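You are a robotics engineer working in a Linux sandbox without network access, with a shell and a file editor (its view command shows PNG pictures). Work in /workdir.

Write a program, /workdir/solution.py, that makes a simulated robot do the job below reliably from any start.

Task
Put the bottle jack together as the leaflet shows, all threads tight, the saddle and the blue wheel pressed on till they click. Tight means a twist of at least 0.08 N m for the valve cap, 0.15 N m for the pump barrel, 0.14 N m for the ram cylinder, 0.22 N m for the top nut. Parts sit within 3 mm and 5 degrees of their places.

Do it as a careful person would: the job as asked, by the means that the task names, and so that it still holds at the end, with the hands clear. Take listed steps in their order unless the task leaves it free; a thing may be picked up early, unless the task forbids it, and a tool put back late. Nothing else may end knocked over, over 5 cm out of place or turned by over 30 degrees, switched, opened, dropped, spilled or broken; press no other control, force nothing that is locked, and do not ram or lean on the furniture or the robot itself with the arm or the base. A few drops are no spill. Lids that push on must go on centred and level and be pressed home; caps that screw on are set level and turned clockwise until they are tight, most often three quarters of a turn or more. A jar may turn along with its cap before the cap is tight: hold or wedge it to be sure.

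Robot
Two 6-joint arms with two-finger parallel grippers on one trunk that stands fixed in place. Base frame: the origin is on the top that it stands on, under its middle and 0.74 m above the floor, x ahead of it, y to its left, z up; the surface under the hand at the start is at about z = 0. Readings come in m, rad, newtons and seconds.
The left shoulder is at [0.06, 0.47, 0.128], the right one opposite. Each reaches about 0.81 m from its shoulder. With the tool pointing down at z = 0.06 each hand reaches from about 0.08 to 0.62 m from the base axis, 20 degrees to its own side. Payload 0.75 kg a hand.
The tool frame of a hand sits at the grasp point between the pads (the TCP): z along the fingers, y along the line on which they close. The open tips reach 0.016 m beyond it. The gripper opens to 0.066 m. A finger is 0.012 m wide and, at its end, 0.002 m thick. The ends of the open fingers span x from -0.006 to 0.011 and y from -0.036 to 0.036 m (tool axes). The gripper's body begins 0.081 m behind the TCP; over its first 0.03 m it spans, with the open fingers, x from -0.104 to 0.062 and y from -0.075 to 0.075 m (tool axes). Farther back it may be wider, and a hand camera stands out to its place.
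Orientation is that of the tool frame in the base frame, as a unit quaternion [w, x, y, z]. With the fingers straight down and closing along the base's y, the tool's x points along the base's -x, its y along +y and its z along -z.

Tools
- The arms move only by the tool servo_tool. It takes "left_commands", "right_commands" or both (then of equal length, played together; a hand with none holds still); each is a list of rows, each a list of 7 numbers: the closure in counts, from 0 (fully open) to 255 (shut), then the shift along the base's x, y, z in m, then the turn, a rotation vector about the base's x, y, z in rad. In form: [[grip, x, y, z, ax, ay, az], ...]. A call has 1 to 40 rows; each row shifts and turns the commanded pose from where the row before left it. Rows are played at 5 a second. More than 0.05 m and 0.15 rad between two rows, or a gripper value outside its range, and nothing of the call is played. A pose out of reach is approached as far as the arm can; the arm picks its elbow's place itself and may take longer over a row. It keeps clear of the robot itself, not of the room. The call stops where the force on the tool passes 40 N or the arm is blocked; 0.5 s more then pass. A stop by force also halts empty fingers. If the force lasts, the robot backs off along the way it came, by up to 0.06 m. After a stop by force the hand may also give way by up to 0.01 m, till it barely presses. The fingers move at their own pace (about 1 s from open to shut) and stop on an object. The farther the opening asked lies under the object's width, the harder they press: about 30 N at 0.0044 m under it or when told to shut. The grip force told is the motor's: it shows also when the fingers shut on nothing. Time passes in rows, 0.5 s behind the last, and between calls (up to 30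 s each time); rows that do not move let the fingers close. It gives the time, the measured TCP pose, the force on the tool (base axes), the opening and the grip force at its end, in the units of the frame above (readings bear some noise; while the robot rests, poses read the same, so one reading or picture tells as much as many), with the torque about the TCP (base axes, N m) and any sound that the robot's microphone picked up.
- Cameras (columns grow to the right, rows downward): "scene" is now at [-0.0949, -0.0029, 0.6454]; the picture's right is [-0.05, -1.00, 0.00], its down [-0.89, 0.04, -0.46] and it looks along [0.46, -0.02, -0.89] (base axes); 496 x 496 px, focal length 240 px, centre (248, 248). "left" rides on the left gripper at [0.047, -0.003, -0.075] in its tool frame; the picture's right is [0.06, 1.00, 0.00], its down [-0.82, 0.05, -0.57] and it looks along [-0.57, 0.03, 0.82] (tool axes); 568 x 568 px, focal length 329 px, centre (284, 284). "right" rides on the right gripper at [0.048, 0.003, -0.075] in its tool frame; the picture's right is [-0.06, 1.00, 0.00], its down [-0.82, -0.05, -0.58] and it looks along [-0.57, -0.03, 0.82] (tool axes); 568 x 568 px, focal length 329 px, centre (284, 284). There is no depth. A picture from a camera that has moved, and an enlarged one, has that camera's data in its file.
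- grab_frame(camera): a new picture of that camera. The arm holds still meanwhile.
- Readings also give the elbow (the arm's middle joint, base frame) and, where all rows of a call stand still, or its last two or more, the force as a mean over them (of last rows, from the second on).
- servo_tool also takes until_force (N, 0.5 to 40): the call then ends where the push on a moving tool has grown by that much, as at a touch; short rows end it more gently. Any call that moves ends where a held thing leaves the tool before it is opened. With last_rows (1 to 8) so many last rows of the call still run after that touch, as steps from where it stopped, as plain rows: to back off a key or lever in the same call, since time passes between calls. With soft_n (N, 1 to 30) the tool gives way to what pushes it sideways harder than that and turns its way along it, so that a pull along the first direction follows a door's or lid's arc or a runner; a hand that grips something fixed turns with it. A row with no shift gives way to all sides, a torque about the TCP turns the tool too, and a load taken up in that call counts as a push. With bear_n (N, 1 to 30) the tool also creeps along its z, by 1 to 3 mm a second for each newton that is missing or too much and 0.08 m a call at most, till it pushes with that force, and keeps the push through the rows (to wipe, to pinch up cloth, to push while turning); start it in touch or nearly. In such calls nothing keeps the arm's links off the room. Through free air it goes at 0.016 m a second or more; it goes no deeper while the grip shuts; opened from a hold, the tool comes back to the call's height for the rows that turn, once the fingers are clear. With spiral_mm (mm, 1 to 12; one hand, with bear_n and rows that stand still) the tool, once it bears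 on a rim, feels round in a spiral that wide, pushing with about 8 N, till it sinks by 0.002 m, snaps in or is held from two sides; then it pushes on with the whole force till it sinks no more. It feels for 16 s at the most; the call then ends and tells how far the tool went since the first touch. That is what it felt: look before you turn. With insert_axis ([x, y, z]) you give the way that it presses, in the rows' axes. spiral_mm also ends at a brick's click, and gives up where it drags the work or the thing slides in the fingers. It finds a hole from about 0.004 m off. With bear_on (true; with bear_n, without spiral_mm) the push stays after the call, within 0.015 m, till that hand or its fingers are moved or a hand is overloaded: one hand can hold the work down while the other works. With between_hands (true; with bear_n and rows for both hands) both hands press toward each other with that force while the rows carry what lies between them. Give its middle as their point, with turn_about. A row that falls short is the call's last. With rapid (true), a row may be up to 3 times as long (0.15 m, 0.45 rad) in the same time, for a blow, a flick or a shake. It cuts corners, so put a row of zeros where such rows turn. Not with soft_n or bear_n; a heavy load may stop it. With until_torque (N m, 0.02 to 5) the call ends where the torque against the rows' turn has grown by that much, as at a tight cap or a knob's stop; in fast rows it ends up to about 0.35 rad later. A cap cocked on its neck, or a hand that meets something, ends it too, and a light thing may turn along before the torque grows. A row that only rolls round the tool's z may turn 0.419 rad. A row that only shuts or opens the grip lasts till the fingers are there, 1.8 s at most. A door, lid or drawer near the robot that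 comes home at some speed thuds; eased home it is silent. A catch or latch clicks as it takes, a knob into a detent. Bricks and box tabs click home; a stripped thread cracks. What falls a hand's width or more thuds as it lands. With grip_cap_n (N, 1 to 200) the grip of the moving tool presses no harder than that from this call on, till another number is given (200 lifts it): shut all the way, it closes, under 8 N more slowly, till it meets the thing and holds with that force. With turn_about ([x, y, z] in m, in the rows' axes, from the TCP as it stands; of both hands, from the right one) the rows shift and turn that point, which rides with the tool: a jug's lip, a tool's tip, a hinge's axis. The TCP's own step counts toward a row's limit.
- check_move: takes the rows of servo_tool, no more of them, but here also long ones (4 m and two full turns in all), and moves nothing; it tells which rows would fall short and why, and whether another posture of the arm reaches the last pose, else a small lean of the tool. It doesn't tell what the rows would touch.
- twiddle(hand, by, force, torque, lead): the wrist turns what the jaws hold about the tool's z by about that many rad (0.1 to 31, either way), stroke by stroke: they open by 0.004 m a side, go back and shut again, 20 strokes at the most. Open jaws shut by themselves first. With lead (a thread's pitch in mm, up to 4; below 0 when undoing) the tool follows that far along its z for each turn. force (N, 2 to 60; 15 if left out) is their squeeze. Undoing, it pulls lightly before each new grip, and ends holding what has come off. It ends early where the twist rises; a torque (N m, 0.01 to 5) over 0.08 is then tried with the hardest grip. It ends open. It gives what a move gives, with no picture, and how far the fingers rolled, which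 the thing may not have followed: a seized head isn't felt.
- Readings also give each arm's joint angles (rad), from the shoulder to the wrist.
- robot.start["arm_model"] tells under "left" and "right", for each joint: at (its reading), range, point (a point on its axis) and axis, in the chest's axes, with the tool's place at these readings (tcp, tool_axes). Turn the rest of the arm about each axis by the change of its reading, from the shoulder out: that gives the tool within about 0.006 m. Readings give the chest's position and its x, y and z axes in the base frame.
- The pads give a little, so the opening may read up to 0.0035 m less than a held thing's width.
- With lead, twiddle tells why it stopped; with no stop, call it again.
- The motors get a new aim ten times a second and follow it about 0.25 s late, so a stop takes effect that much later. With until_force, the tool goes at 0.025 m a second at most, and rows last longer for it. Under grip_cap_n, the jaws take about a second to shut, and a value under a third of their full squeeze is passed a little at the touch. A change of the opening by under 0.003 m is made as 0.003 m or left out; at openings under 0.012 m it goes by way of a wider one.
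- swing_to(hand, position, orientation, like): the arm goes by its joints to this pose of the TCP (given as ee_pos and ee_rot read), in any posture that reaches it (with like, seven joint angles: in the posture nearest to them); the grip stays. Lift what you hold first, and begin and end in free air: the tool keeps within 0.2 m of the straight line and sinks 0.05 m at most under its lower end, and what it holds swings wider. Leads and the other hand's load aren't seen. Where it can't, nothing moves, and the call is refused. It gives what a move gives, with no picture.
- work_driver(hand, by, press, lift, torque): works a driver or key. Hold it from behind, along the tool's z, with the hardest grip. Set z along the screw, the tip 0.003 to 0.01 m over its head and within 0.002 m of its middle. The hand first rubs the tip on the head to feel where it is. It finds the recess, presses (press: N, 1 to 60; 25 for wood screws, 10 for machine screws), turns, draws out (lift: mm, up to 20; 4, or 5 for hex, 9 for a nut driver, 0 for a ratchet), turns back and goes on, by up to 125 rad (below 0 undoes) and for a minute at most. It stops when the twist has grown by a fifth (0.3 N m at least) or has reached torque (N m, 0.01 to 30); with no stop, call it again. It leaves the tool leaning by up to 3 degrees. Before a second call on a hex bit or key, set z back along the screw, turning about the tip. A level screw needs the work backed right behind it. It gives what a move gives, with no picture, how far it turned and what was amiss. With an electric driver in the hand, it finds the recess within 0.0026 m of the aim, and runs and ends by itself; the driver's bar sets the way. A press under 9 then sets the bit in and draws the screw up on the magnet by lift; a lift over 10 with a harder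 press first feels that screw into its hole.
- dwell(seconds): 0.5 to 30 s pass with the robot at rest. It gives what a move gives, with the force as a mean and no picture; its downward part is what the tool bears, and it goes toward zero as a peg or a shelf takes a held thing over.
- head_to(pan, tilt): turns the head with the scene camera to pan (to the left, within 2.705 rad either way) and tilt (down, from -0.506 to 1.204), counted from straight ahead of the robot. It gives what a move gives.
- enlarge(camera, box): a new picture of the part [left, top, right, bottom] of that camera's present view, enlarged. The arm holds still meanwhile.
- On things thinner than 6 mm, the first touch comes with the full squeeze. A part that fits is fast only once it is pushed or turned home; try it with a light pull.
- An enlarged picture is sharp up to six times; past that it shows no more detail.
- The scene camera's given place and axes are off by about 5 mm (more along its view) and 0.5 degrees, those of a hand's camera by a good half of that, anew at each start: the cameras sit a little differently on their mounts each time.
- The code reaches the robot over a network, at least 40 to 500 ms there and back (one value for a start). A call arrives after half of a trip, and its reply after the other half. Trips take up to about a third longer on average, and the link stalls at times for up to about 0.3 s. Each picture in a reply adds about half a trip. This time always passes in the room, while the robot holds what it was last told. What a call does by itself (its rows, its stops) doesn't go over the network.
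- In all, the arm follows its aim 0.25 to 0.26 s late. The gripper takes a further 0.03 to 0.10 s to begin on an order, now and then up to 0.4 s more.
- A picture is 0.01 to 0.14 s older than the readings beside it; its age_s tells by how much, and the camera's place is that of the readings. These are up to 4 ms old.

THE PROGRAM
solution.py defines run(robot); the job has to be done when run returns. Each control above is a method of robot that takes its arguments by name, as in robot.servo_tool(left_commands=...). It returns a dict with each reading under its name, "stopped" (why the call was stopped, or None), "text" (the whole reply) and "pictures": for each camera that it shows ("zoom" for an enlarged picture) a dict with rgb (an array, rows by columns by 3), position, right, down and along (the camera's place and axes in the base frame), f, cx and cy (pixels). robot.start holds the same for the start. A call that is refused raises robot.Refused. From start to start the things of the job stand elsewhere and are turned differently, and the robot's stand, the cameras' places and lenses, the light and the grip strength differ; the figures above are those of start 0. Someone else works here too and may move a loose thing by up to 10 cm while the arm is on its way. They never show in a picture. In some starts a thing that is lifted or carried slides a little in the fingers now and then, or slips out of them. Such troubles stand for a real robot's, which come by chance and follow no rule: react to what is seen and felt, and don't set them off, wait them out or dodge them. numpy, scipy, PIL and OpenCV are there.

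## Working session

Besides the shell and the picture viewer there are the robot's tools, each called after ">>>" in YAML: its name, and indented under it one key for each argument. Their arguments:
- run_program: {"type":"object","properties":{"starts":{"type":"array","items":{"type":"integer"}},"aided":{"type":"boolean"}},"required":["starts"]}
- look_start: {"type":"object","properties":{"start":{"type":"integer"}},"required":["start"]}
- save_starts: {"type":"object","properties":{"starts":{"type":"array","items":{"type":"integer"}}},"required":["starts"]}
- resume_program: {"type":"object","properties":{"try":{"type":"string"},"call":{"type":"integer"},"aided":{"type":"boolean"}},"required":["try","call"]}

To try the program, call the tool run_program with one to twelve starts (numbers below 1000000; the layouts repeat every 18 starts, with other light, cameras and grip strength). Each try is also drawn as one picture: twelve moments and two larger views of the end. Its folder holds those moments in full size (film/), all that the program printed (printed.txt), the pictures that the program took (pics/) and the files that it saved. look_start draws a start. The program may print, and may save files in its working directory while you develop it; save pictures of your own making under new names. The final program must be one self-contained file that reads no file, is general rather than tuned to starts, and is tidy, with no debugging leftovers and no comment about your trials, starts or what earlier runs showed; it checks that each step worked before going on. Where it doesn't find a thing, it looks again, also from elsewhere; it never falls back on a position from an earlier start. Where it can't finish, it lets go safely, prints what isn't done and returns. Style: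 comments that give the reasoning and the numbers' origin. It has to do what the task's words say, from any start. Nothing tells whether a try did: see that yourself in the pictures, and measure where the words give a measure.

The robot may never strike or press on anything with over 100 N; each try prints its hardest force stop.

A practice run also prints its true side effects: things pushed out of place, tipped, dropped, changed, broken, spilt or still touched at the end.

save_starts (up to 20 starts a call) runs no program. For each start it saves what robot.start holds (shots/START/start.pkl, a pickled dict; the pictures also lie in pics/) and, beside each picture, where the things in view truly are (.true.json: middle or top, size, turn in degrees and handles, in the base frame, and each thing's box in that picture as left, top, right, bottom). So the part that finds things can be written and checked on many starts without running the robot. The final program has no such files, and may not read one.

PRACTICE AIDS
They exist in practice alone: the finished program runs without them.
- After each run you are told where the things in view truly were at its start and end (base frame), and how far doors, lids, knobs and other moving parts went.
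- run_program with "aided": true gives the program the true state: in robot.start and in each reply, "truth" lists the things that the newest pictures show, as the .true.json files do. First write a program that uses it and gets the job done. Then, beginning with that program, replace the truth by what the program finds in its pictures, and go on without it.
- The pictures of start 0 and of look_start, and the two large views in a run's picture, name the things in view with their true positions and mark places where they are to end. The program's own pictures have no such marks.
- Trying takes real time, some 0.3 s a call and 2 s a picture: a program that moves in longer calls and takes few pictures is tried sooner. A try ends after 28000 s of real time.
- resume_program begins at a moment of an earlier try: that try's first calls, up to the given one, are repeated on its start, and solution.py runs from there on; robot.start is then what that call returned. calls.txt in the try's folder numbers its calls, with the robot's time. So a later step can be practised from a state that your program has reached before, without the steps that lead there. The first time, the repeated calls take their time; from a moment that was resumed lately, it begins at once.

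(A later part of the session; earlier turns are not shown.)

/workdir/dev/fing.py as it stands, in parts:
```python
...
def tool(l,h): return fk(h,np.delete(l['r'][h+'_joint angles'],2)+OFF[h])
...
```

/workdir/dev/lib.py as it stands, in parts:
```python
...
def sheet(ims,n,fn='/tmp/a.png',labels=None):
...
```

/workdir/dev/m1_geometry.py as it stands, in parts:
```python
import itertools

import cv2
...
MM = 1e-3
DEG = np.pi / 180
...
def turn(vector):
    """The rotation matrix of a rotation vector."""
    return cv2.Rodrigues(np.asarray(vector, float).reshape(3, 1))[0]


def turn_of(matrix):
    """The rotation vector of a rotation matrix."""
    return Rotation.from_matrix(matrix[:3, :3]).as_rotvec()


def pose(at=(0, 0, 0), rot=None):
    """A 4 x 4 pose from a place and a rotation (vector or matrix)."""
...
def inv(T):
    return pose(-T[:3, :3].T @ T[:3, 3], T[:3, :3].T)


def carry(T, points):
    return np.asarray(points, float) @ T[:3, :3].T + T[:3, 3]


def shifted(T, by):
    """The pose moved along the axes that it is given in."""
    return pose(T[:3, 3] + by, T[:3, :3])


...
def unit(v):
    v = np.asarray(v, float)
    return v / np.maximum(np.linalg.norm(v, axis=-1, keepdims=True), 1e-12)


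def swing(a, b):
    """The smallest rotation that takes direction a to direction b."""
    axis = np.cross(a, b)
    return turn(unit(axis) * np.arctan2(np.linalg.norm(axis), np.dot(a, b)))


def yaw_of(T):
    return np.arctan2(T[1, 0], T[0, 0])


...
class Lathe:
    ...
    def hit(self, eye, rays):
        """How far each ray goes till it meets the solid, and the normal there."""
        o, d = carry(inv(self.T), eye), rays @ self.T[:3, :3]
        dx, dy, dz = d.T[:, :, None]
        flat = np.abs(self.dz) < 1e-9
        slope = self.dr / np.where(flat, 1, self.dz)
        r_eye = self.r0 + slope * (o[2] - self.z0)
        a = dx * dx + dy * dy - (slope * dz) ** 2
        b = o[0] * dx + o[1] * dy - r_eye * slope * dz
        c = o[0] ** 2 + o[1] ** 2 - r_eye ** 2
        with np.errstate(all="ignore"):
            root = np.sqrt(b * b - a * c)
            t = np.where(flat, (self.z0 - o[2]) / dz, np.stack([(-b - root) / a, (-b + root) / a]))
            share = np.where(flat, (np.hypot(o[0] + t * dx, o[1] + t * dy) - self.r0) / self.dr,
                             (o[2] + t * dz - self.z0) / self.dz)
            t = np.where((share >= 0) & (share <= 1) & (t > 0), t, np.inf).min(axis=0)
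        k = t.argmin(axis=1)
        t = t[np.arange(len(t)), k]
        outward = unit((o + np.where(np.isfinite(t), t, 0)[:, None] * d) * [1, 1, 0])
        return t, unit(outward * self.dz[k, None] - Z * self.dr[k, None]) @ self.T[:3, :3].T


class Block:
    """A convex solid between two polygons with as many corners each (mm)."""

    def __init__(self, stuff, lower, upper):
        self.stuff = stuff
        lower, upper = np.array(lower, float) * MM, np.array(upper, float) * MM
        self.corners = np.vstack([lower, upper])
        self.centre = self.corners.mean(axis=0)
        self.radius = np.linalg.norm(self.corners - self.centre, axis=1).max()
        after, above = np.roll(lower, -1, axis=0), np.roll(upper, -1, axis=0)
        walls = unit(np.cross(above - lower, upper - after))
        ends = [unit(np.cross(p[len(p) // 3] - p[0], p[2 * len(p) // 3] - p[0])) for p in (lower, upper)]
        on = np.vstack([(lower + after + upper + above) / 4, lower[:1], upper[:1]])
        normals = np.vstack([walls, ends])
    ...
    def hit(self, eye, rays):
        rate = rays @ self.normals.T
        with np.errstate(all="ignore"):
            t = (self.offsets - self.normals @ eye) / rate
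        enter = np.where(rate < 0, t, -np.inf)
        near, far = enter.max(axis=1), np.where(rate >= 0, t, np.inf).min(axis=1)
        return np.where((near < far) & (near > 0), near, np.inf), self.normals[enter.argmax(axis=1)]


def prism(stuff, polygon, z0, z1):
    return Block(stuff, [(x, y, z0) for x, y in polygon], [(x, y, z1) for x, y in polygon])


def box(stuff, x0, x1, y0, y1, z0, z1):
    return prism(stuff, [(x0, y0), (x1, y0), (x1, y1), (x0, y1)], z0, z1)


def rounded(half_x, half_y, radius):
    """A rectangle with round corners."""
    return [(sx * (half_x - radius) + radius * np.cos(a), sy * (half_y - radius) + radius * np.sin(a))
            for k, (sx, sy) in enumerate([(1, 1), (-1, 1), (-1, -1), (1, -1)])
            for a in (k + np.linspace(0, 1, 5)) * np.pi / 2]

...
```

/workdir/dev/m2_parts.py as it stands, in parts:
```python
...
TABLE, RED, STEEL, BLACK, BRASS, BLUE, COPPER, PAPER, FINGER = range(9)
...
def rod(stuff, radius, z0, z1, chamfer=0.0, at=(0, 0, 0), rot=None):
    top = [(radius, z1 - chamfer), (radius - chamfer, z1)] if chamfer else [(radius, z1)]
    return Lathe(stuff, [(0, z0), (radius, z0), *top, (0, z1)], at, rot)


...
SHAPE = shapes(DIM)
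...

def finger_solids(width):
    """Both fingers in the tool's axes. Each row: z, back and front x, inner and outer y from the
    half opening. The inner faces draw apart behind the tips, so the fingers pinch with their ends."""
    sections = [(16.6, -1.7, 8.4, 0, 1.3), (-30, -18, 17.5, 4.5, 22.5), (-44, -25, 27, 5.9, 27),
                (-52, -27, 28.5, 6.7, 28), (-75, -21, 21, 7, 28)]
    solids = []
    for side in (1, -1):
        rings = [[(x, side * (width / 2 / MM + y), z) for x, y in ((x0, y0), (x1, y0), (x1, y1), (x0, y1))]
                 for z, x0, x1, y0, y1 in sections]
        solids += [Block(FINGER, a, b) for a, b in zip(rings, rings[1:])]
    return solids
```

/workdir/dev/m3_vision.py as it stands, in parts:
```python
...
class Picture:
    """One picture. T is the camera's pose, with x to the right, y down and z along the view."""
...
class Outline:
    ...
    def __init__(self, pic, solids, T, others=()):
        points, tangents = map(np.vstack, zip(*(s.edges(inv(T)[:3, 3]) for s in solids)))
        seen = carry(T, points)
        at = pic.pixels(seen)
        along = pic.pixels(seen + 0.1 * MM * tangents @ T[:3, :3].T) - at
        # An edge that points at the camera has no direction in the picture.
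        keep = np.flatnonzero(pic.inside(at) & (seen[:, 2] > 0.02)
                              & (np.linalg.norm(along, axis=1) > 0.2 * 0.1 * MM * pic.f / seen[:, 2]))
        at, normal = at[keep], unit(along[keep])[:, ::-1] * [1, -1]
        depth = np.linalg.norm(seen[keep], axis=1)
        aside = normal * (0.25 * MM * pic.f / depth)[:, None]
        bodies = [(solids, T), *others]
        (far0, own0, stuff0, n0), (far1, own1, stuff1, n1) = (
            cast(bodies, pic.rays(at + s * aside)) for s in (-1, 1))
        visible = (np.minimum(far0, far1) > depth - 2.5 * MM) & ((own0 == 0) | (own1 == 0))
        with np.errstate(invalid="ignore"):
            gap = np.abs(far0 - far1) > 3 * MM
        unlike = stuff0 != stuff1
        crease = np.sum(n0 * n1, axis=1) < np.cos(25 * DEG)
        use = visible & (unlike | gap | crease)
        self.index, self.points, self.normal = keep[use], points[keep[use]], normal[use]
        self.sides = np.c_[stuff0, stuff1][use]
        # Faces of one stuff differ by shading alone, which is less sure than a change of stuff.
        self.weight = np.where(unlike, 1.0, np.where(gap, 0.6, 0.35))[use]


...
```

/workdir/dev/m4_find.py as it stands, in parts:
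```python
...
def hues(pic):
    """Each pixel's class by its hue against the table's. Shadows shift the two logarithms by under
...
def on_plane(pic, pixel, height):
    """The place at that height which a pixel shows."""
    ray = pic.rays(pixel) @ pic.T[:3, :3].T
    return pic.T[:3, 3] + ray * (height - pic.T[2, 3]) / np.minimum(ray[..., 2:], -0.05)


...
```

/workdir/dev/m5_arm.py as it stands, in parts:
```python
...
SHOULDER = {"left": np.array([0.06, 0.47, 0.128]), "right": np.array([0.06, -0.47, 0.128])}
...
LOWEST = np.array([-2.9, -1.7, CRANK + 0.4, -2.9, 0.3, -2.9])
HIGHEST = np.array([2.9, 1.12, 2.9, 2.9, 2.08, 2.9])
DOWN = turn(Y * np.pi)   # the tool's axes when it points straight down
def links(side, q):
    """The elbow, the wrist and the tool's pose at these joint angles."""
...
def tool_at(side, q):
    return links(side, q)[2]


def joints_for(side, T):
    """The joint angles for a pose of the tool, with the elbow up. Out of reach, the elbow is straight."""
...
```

View /tmp/a.png

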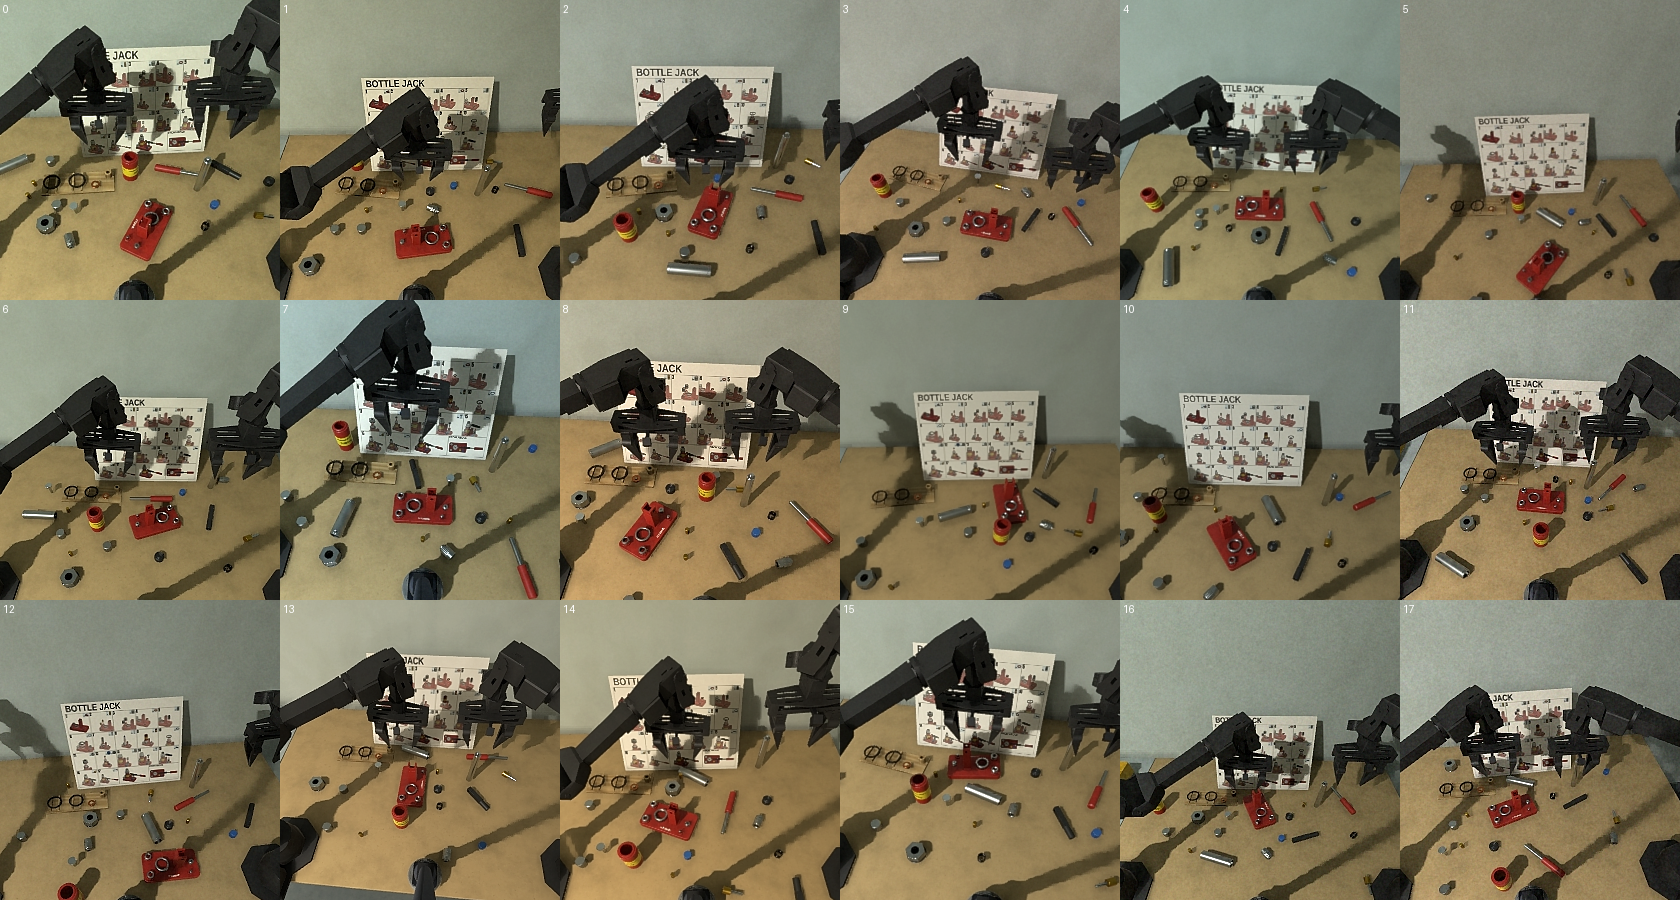

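```bash
cd /workdir/dev; python3 - <<'EOF'
import re
s=open('m1_geometry.py').read()
s=s.replace('''        return t, unit(outward * self.dz[k, None] - Z * self.dr[k, None]) @ self.T[:3, :3].T
''','''        return t, unit(outward * self.dz[k, None] - Z * self.dr[k, None]) @ self.T[:3, :3].T

    def gaps(self, points):
        """How far points are from the cylinder that holds the solid."""
        p = carry(inv(self.T), points)
        (_, low), (radius, high) = self.outline.min(axis=0), self.outline.max(axis=0)
        out, up = np.hypot(p[:, 0], p[:, 1]) - radius, np.maximum(low - p[:, 2], p[:, 2] - high)
        return np.where((out > 0) & (up > 0), np.hypot(out, up), np.maximum(out, up))

    def skin(self, spacing):
        """Points all over that cylinder's wall."""
        (_, low), (radius, high) = self.outline.min(axis=0), self.outline.max(axis=0)
        angles = np.linspace(0, 2 * np.pi, max(8, int(2 * np.pi * radius / spacing)), endpoint=False)
        return carry(self.T, [(radius * np.cos(a), radius * np.sin(a), z) for a in angles
                              for z in np.linspace(low, high, int((high - low) / spacing) + 2)])
''')
s=s.replace('''self.normals[enter.argmax(axis=1)]
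''','''self.normals[enter.argmax(axis=1)]

    def gaps(self, points):
        """How far points are from the solid, at least."""
        return (points @ self.normals.T - self.offsets).max(axis=1)

    def skin(self, spacing):
        """Points all over its walls."""
        lower, upper = np.split(self.corners, 2)
        points = []
        for share in np.linspace(0, 1, int(np.linalg.norm(upper - lower, axis=1).max() / spacing) + 2):
            ring = lower + share * (upper - lower)
            points += [np.linspace(a, b, int(np.linalg.norm(b - a) / spacing) + 1, endpoint=False)
                       for a, b in zip(ring, np.roll(ring, -1, axis=0))]
        return np.vstack(points)
''')
s=s.replace("import itertools\n","import functools\nimport itertools\n")
s=s.replace('''def yaw_of(T):''','''def between(A, B, share):
    """The pose that share of the way from A to B, on a straight line."""
    return pose(A[:3, 3] + share * (B[:3, 3] - A[:3, 3]), A[:3, :3] @ turn(share * turn_of(inv(A) @ B)))


def yaw_of(T):''')
open('m1_geometry.py','w').write(s)
s=open('m3_vision.py').read()
s=s.replace('''        visible = (np.minimum(far0, far1) > depth - 2.5 * MM) & ((own0 == 0) | (own1 == 0))
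''','''        free0, free1 = far0 > depth - 2.5 * MM, far1 > depth - 2.5 * MM
        # Beside the outline of a round wall, the body itself comes well before the edge.
        visible = ((own0 == 0) & (free1 | free0 & (own1 == 0))) | ((own1 == 0) & free0)
''')
open('m3_vision.py','w').write(s)
s=open('m2_parts.py').read()
s=s.replace('''def finger_solids(width):''','''@functools.lru_cache(64)
def finger_solids(width):''').replace("(width / 2 / MM + y)","(width / 2 + y)").replace('''"""Both fingers in the tool's axes. Each row''','''"""Both fingers at an opening (mm), in the tool's axes. Each row''')
s+='''

# The gripper's body, its camera, the bracket across from that, and the wrist, in the tool's axes.
PALM = [box(FINGER, -22, 22, -78, 78, -95, -72), box(FINGER, -35, 35, -75, 75, -115, -95),
        box(FINGER, 35, 62, -22, 22, -115, -70), box(FINGER, -115, -35, -32, 32, -130, -90),
        box(FINGER, -38, 38, -38, 38, -165, -115)]
'''
open('m2_parts.py','w').write(s)
EOF
cat >> m5_arm.py <<'EOF'


def along(side, A, B, step=5 * MM):
    """Joint angles along the straight way from one pose of the tool to another."""
    n = int(max(np.linalg.norm(B[:3, 3] - A[:3, 3]) / step, np.linalg.norm(turn_of(inv(A) @ B)) / 0.1)) + 1
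    return [joints_for(side, between(A, B, k / n)) for k in range(n + 1)]


def row_between(A, B):
    return np.r_[B[:3, 3] - A[:3, 3], turn_of(B[:3, :3] @ A[:3, :3].T)]


OPEN = 66 * MM
# By how much its aim must lead a joint before it slides, from small steps to and fro.
STICTION = np.array([3.5, 12, 9, 2.5, 4.5, 3.5]) * 1e-3


class Arm:
    """One arm. Its joints are misread by constant offsets, and its camera is mounted a little
    otherwise than told; once both are known, q and T are its true angles and the tool's true pose."""

    def __init__(self, robot, side):
        self.robot, self.side = robot, side
        self.offsets = np.zeros(6)
        self.lead = np.zeros(6)   # how far each joint's aim is from where it would rest without friction
        self.closure = 0
        self.load = None          # the thing in the fingers, and its pose in the tool's axes
        self.note(robot.start)
        self.told_mount = inv(self.T) @ Picture(robot.start["pictures"][side]).T
        self.mount = self.told_mount

    def note(self, reply):
        w, *xyz = reply[self.side + "_ee_rot"]
        self.read = joints_for(self.side, pose(reply[self.side + "_ee_pos"], Rotation.from_quat([*xyz, w]).as_matrix()))
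        self.width = reply[self.side + "_width"]
        self.force = np.array(reply.get(self.side + "_mean force", reply[self.side + "_force"]))
        return reply

    @property
    def q(self):
        return self.read + self.offsets

    @property
    def T(self):
        return tool_at(self.side, self.q)

    def as_read(self, q):
        return tool_at(self.side, q - self.offsets)

    def look(self, box=None):
        """A picture from the hand's camera, or of a part of its view, with the camera's true pose."""
        if box is None:
            pic = Picture(self.robot.grab_frame(camera=self.side)["pictures"][self.side])
        else:
            pic = Picture(self.robot.enlarge(camera=self.side, box=box)["pictures"]["zoom"])
        pic.read = joints_for(self.side, pic.T @ inv(self.told_mount))
        pic.T = tool_at(self.side, pic.read + self.offsets) @ self.mount
        return pic

    def play(self, steps, **options):
        """Play rows of shifts and turns, in as many calls as it takes, unless one is stopped."""
        rows = [[int(self.closure), *map(float, step)] for step in steps]
        for first in range(0, len(rows), 40):
            reply = self.note(self.robot.servo_tool(**{self.side + "_commands": rows[first:first + 40]}, **options))
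            if reply["stopped"]:
                break
        return reply

    def follow(self, way, speed=0.03, **options):
        """Go by a list of joint angles, starting and ending gently. speed is in m a row; the tool
        turns by 4 rad for each m of that, which keeps under the 0.15 rad that a row may have."""
        way = np.array([self.q, *way])
        fine = np.vstack([np.linspace(a, b, int(np.abs(b - a).max() / 0.02) + 1, endpoint=False)
                          for a, b in zip(way, way[1:])] + [way[-1]])
        poses = [self.as_read(q) for q in fine]
        steps = np.array([row_between(a, b) for a, b in zip(poses, poses[1:])])
        done = np.r_[0, np.cumsum(np.maximum(np.linalg.norm(steps[:, :3], axis=1),
                                             np.linalg.norm(steps[:, 3:], axis=1) / 4) + 1e-9)]
        count = int(done[-1] / speed) + 1
        pace = np.convolve(np.ones(count), np.ones(min(count, 3)))
        marks = np.r_[0, np.cumsum(pace)] / pace.sum() * done[-1]
        stops = np.array([np.interp(marks, done, joint) for joint in fine.T]).T
        poses = [self.as_read(q) for q in stops]
        steps = [row_between(a, b) for a, b in zip(poses, poses[1:])]
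        before = self.read
        reply = self.play(steps, **options)
        for change in np.diff(stops, axis=0):
            self.lead = np.clip(self.lead + change, -STICTION, STICTION)
        return reply

    def step_to(self, T, **options):
        """One short step to a pose, aiming each joint that is to move ahead by its stiction."""
        change = joints_for(self.side, T) - self.q
        lead = 0.8 * STICTION * np.clip(change / 0.004, -1, 1)
        aim, before = change + lead - self.lead, self.read
        row = row_between(self.as_read(self.q), self.as_read(self.q + aim))
        count = int(max(np.linalg.norm(row[:3]) / 0.015, np.linalg.norm(row[3:]) / 0.08)) + 1
        reply = self.play([row / count] * count, **options)
        self.lead = np.clip(self.lead + aim - (self.read - before), -STICTION, STICTION)
        return reply

    def settle_at(self, T, within=1.0 * MM, point=(0, 0, 0.015), tries=6):
        """Step toward a pose until a point that rides with the tool is where it should be."""
        for _ in range(tries):
            if self.off(T, point) < within:
                return True
            self.step_to(T)
        return self.off(T, point) < within

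    def off(self, T, point):
        """How far the tool is from a pose; a degree counts like a millimetre."""
        return max(np.linalg.norm(carry(self.T, point) - carry(T, point)),
                   np.linalg.norm(turn_of(inv(T) @ self.T)) * MM / DEG)

    def grip(self, width, **options):
        self.closure = round(255 * np.clip(1 - width / OPEN, 0, 1))
        return self.play([np.zeros(6)], **options)
EOF
cat > m6_room.py <<'EOF'


# ---------------------------------------------------------------- keeping clear

def link_solid(a, b, radius):
    length = np.linalg.norm(b - a)
    return rod(FINGER, radius, -30, length / MM + 30, at=a / MM, rot=swing(Z, (b - a) / length))


def arm_bodies(side, q, width=OPEN):
    elbow, wrist, T = links(side, q)
    return [(PALM + finger_solids(round(width / MM)), T),
            ([link_solid(SHOULDER[side], elbow, 60), link_solid(elbow, wrist, 40)], np.eye(4))]


# The mast with its foot, and the arms' pedestals.
STAND = [rod(FINGER, 52, 0, 40), box(FINGER, -200, 32, -32, 32, 0, 700),
         *(rod(FINGER, 112, 0, 45, at=(60, y, 0)) for y in (470, -470)),
         *(rod(FINGER, 75, 0, 170, at=(60, y, 0)) for y in (470, -470))]


@functools.lru_cache(64)
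def hand_skin(width):
    """Points on the hand in the tool's axes, each with the room that it wants beyond that of the tips."""
    points = np.vstack([s.skin((3.5 if k % 4 == 0 else 8) * MM) for k, s in enumerate(finger_solids(width))]
                       + [s.skin(12 * MM) for s in PALM])
    return points, np.interp(points[:, 2], [-0.08, 0.0], [4 * MM, 0])


class Room:
    """What an arm must keep clear of: the table, the robot's stand and a list of bodies."""

    def __init__(self, side, bodies):
        self.side = side
        self.solids = [(solid, inv(T)) for solids, T in [(STAND, np.eye(4)), *bodies] for solid in solids]
        self.centres = np.array([carry(inv(back), solid.centre) for solid, back in self.solids])
        self.radii = np.array([solid.radius for solid, _ in self.solids])

    def gap(self, points, wants=0.0, enough=0.04):
        """The least distance of points from anything, less what each wants; at most enough."""
        wants = np.broadcast_to(wants, len(points))
        least = min(enough, np.min(points[:, 2] - wants))
        low, high = (points - wants[:, None]).min(axis=0), (points + wants[:, None]).max(axis=0)
        away = np.linalg.norm(self.centres - np.clip(self.centres, low, high), axis=1) - self.radii
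        for k in np.argsort(away):
            if away[k] > max(least, 0):
                break
            solid, back = self.solids[k]
            least = min(least, np.min(solid.gaps(carry(back, points)) - wants))
        return least

    def clearance(self, q, width, load=None, enough=0.04):
        """How much room the arm has at these joint angles. load holds points that ride with the tool."""
        elbow, wrist, T = links(self.side, q)
        points, wants = hand_skin(round(width / MM))
        points = carry(T, points)
        least = self.gap(points, wants, enough)
        least = self.gap(np.linspace(elbow, wrist, 8), 0.045, least)
        if load is not None:
            least = self.gap(carry(T, load), 0, least)
        # With the wrist bent far, the bracket on the hand can meet the arm's own forearm.
        back = unit(elbow - wrist)
        reach = (points - wrist) @ back
        if np.any((reach > 0.06) & (np.linalg.norm(points - wrist - reach[:, None] * back, axis=1) < 0.045)):
            least = min(least, -0.001)
        return least

    def way(self, start, goal, width, load=None, margin=0.025):
        """Joint angles that lead from start to goal through free air, or None. Two trees of free
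        steps grow toward each other from the ends. Near an end that has less room than the margin,
        so much less is asked."""
        ends = [(q, min(self.clearance(q, width, load), margin) - 1.5 * MM) for q in (start, goal)]
        # How far the hand gets by a radian of each joint, roughly.
        lever = np.array([0.5, 0.5, 0.4, 0.2, 0.25, 0.1])

        def free(a, b):
            count = int(np.linalg.norm((b - a) * lever) / 0.012) + 1
            for k in sorted(range(1, count + 1), key=lambda k: -(k & -k)):
                q = a + (b - a) * k / count
                need = min(margin, *(room + 0.15 * np.linalg.norm((q - end) * lever) for end, room in ends))
                if self.clearance(q, width, load, need) < need:
                    return False
            return True

        if free(start, goal):
            return [goal]
        chance = np.random.default_rng(0)
        trees = [[(start, None)], [(goal, None)]]
        for n in range(600):
            mine, other = trees[n % 2], trees[1 - n % 2]
            centre = between(tool_at(self.side, mine[0][0]), tool_at(self.side, other[0][0]), chance.random() ** 2)
            spread = 0.03 + n * 0.0004
            q = joints_for(self.side, shifted(centre, chance.normal(size=3) * spread + Z * 2 * spread))
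            q = np.clip(q + chance.normal(size=6) * spread * [0, 1, 1, 2, 4, 4], LOWEST, HIGHEST)
            nodes = [min(tree, key=lambda node: np.linalg.norm((node[0] - q) * lever)) for tree in (mine, other)]
            if free(nodes[0][0], q):
                mine.append((q, nodes[0]))
                if free(nodes[1][0], q):
                    way = [q]
                    for node in nodes:
                        way.reverse()
                        while node:
                            way.append(node[0])
                            node = node[1]
                    return self.shortened(way if n % 2 == 0 else way[::-1], free)[1:]
        return None

    @staticmethod
    def shortened(way, free):
        """Cut the corners of a way where there is room."""
        for _ in range(2):
            way = [p for a, b in zip(way, way[1:]) for p in (a, (a + b) / 2)] + [way[-1]]
            short, k = [way[0]], 0
            while k < len(way) - 1:
                k = next((j for j in range(len(way) - 1, k + 1, -1) if free(way[k], way[j])), k + 1)
                short.append(way[k])
            way = short
        return way
EOF
cat > t_room.py <<'EOF'
from lib import *
print(len(hand_skin(66)[0]))
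B=[(SHAPE['base'],pose((.25,0,0),Z*-np.pi/2)),(SHAPE['ram'],pose((.25,.15,0))),(SHAPE['tank'],pose((.3,.25,0))),(SHAPE['leaflet'],pose((.46,0,0)))]
R=Room('left',B)
a=joints_for('left',pose((.22,.35,.06),DOWN)); b=joints_for('left',pose((.22,.06,.12),turn(Z*.5)@DOWN))
t=time.time(); print(R.clearance(a,.066),R.clearance(b,.066),time.time()-t)
t=time.time(); w=R.way(a,b,.066); print(time.time()-t); 
for q in w: print(q,tool_at('left',q)[:3,3])
print(a,b)
EOF
export OMP_NUM_THREADS=1; python3 t_room.py; grep -n finger_solids *.py | head
```

```text
1742
0.04 0.02566500000000008 0.0026276111602783203
0.22255730628967285
[-1.08 -0.28  2.12  0.1   1.36 -1.38] [0.2  0.26 0.16]
[-1.22  0.14  1.48  0.02  1.32 -1.68] [0.22 0.06 0.21]
[-1.2   0.31  1.51  0.    1.32 -1.7 ] [0.22 0.06 0.12]
[-0.64 -0.35  2.53  0.    0.97 -0.64] [-1.2   0.31  1.51  0.    1.32 -1.7 ]
m2_parts.py:129:def finger_solids(width):
m6_room.py:12:    return [(PALM + finger_solids(round(width / MM)), T),
m6_room.py:25:    points = np.vstack([s.skin((3.5 if k % 4 == 0 else 8) * MM) for k, s in enumerate(finger_solids(width))]
```

```bash
cd /workdir/dev; python3 - <<'EOF'
from lib import *
for i in range(18):
    s=pickle.load(open(f'/workdir/shots/{i}/start.pkl','rb'))
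    print(i,*[ (np.round(s[h+'_ee_pos'],2).tolist(),np.round(s[h+'_ee_rot'],1).tolist()) for h in ('left','right')],round(s['pictures']['scene']['f']),round(s['pictures']['left']['f']))
ims=[]
for st in (3,7):
    d=pickle.load(open(f'../runs/009_start{st}/log.pkl','rb')); p=Picture(d['full']); ims.append(np.clip(p.rgb*1.6,0,255).astype(np.uint8))
    ims.append((np.array([[200,170,110],[255,0,0],[150,150,150],[0,0,0],[255,255,0],[0,0,255],[255,128,0]],np.uint8))[hues(p)])
sheet(ims,4)
EOF
```

```text
0 ([0.35, 0.06, 0.22], [-0.0, 0.0, 1.0, 0.0]) ([0.3, -0.19, 0.27], [-0.0, -0.0, 1.0, -0.0]) 240 329
1 ([0.29, 0.0, 0.22], [-0.0, 0.0, 1.0, 0.0]) ([0.4, -0.4, 0.25], [-0.0, -0.0, 1.0, -0.0]) 224 329
2 ([0.29, -0.0, 0.22], [-0.0, 0.0, 1.0, 0.0]) ([0.3, -0.29, 0.29], [-0.0, -0.0, 1.0, -0.0]) 250 329
3 ([0.33, 0.12, 0.26], [-0.0, 0.0, 1.0, 0.0]) ([0.32, -0.15, 0.22], [-0.0, -0.0, 1.0, -0.0]) 209 329
4 ([0.34, 0.11, 0.22], [-0.0, 0.0, 1.0, 0.0]) ([0.33, -0.12, 0.22], [-0.0, -0.0, 1.0, -0.0]) 207 329
5 ([0.4, 0.47, 0.2], [-0.0, 0.0, 1.0, 0.0]) ([0.35, -0.42, 0.33], [-0.0, 0.0, 1.0, -0.0]) 198 329
6 ([0.34, 0.09, 0.24], [-0.0, 0.0, 1.0, 0.0]) ([0.29, -0.21, 0.3], [-0.0, -0.0, 1.0, -0.0]) 210 329
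7 ([0.28, 0.05, 0.27], [-0.0, 0.0, 1.0, 0.0]) ([0.43, -0.4, 0.25], [-0.0, -0.0, 1.0, -0.0]) 241 329
8 ([0.32, 0.14, 0.22], [-0.0, 0.0, 1.0, 0.0]) ([0.34, -0.09, 0.22], [-0.0, -0.0, 1.0, -0.0]) 249 329
9 ([0.4, 0.47, 0.26], [-0.0, 0.0, 1.0, -0.0]) ([0.38, -0.43, 0.27], [-0.0, -0.0, 1.0, -0.0]) 225 329
10 ([0.39, 0.62, 0.21], [-0.0, -0.0, 1.0, -0.0]) ([0.38, -0.32, 0.22], [-0.0, -0.0, 1.0, -0.0]) 238 329
11 ([0.33, 0.11, 0.22], [-0.0, 0.0, 1.0, 0.0]) ([0.32, -0.14, 0.26], [-0.0, -0.0, 1.0, -0.0]) 206 329
12 ([0.4, 0.47, 0.26], [-0.0, 0.0, 1.0, -0.0]) ([0.3, -0.39, 0.27], [-0.0, -0.0, 1.0, -0.0]) 209 329
13 ([0.34, 0.1, 0.22], [-0.0, 0.0, 1.0, 0.0]) ([0.33, -0.13, 0.24], [-0.0, -0.0, 1.0, -0.0]) 201 329
14 ([0.35, 0.03, 0.22], [-0.0, 0.0, 1.0, 0.0]) ([0.28, -0.21, 0.31], [-0.0, -0.0, 1.0, -0.0]) 225 329
15 ([0.34, 0.08, 0.25], [-0.0, 0.0, 1.0, 0.0]) ([0.37, -0.2, 0.22], [-0.0, -0.0, 1.0, -0.0]) 248 329
16 ([0.35, 0.05, 0.22], [-0.0, 0.0, 1.0, 0.0]) ([0.33, -0.25, 0.26], [-0.0, 0.0, 1.0, -0.0]) 191 329
17 ([0.35, 0.07, 0.22], [-0.0, 0.0, 1.0, 0.0]) ([0.32, -0.15, 0.22], [-0.0, -0.0, 1.0, -0.0]) 200 329
```

View /tmp/a.png

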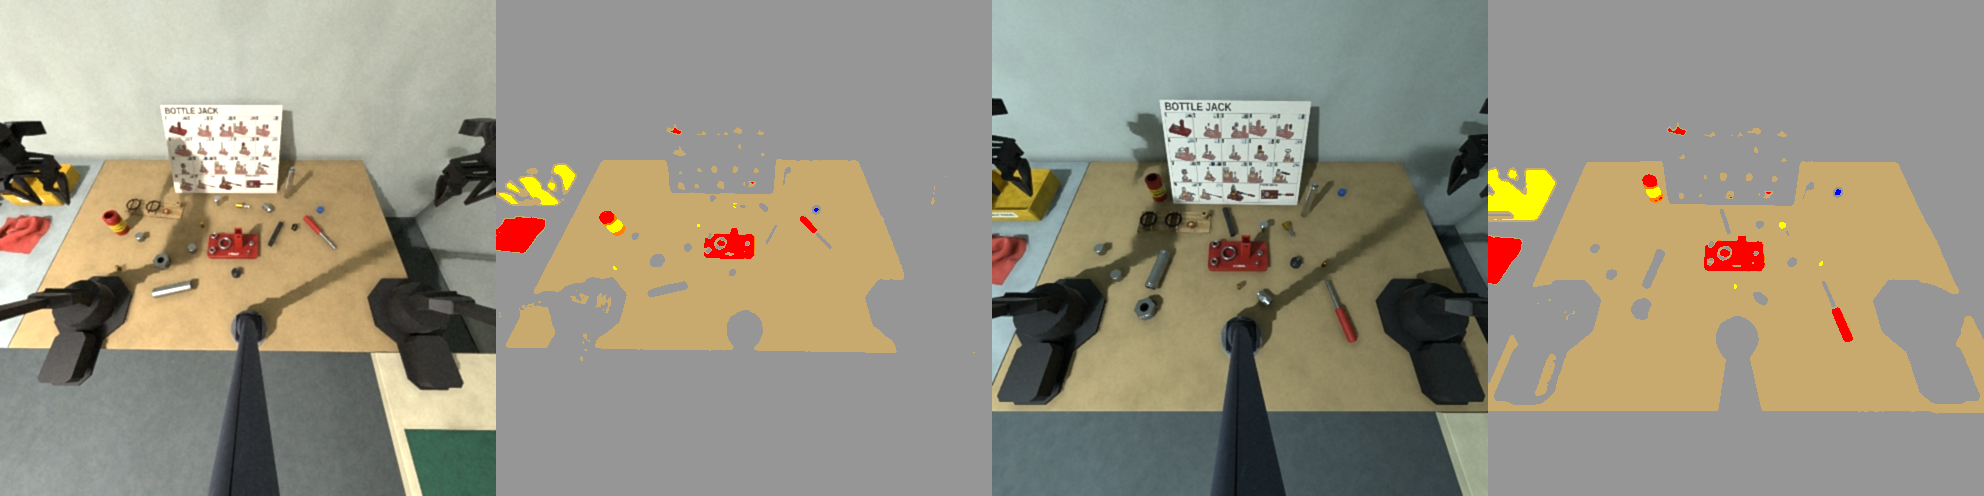

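```bash
cd /workdir/dev; export OMP_NUM_THREADS=1; python3 - <<'EOF'
from lib import *
for st,b,t in ((3,[[175.5,192],[277,193]],[[160,105],[283,106]]),(7,[[179,204],[310,205]],[[168,100],[319,101]])):
    d=pickle.load(open(f'../runs/009_start{st}/log.pkl','rb')); p=Picture(d['full'])
    B=on_plane(p,np.array(b,float),0); W=np.linalg.norm(B[0]-B[1]); print(B*1e3,W)
    for h in np.arange(.2,.32,.01):
        T=on_plane(p,np.array(t,float),h)
        if abs(np.linalg.norm(T[0]-T[1])-W)<.007: print(round(h,2),T*1e3,np.linalg.norm(T[0]-T[1]))
    print('far edge',on_plane(p,np.array([[130,161.],[340,161]]),0))
EOF
```

```text
[[ 547.22  302.11    0.  ]
 [ 540.93 -124.78    0.  ]] 0.4269305192460095
0.26 [[ 704.34  305.15  260.  ]
 [ 697.17 -124.95  260.  ]] 0.43016317407711196
far edge [[ 0.74  0.55  0.  ]
 [ 0.74 -0.43  0.  ]]
[[ 451.16  237.75    0.  ]
 [ 447.31 -214.86    0.  ]] 0.4526269624383449
0.24 [[ 651.35  239.99  240.  ]
 [ 646.63 -213.09  240.  ]] 0.4531020895372105
far edge [[ 0.67  0.46  0.  ]
 [ 0.67 -0.36  0.  ]]
```

```bash
cd /workdir/dev; export OMP_NUM_THREADS=1; python3 - <<'EOF'
from lib import *
ims=[]
for st in (3,7):
    d=pickle.load(open(f'../runs/009_start{st}/log.pkl','rb')); im=d['full']['rgb'][90:220,150:330]
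    ims.append(cv2.resize(np.clip(im*1.5,0,255).astype(np.uint8),None,fx=4,fy=4,interpolation=cv2.INTER_CUBIC))
sheet(ims,2)
EOF
```

```text
(no output)
```

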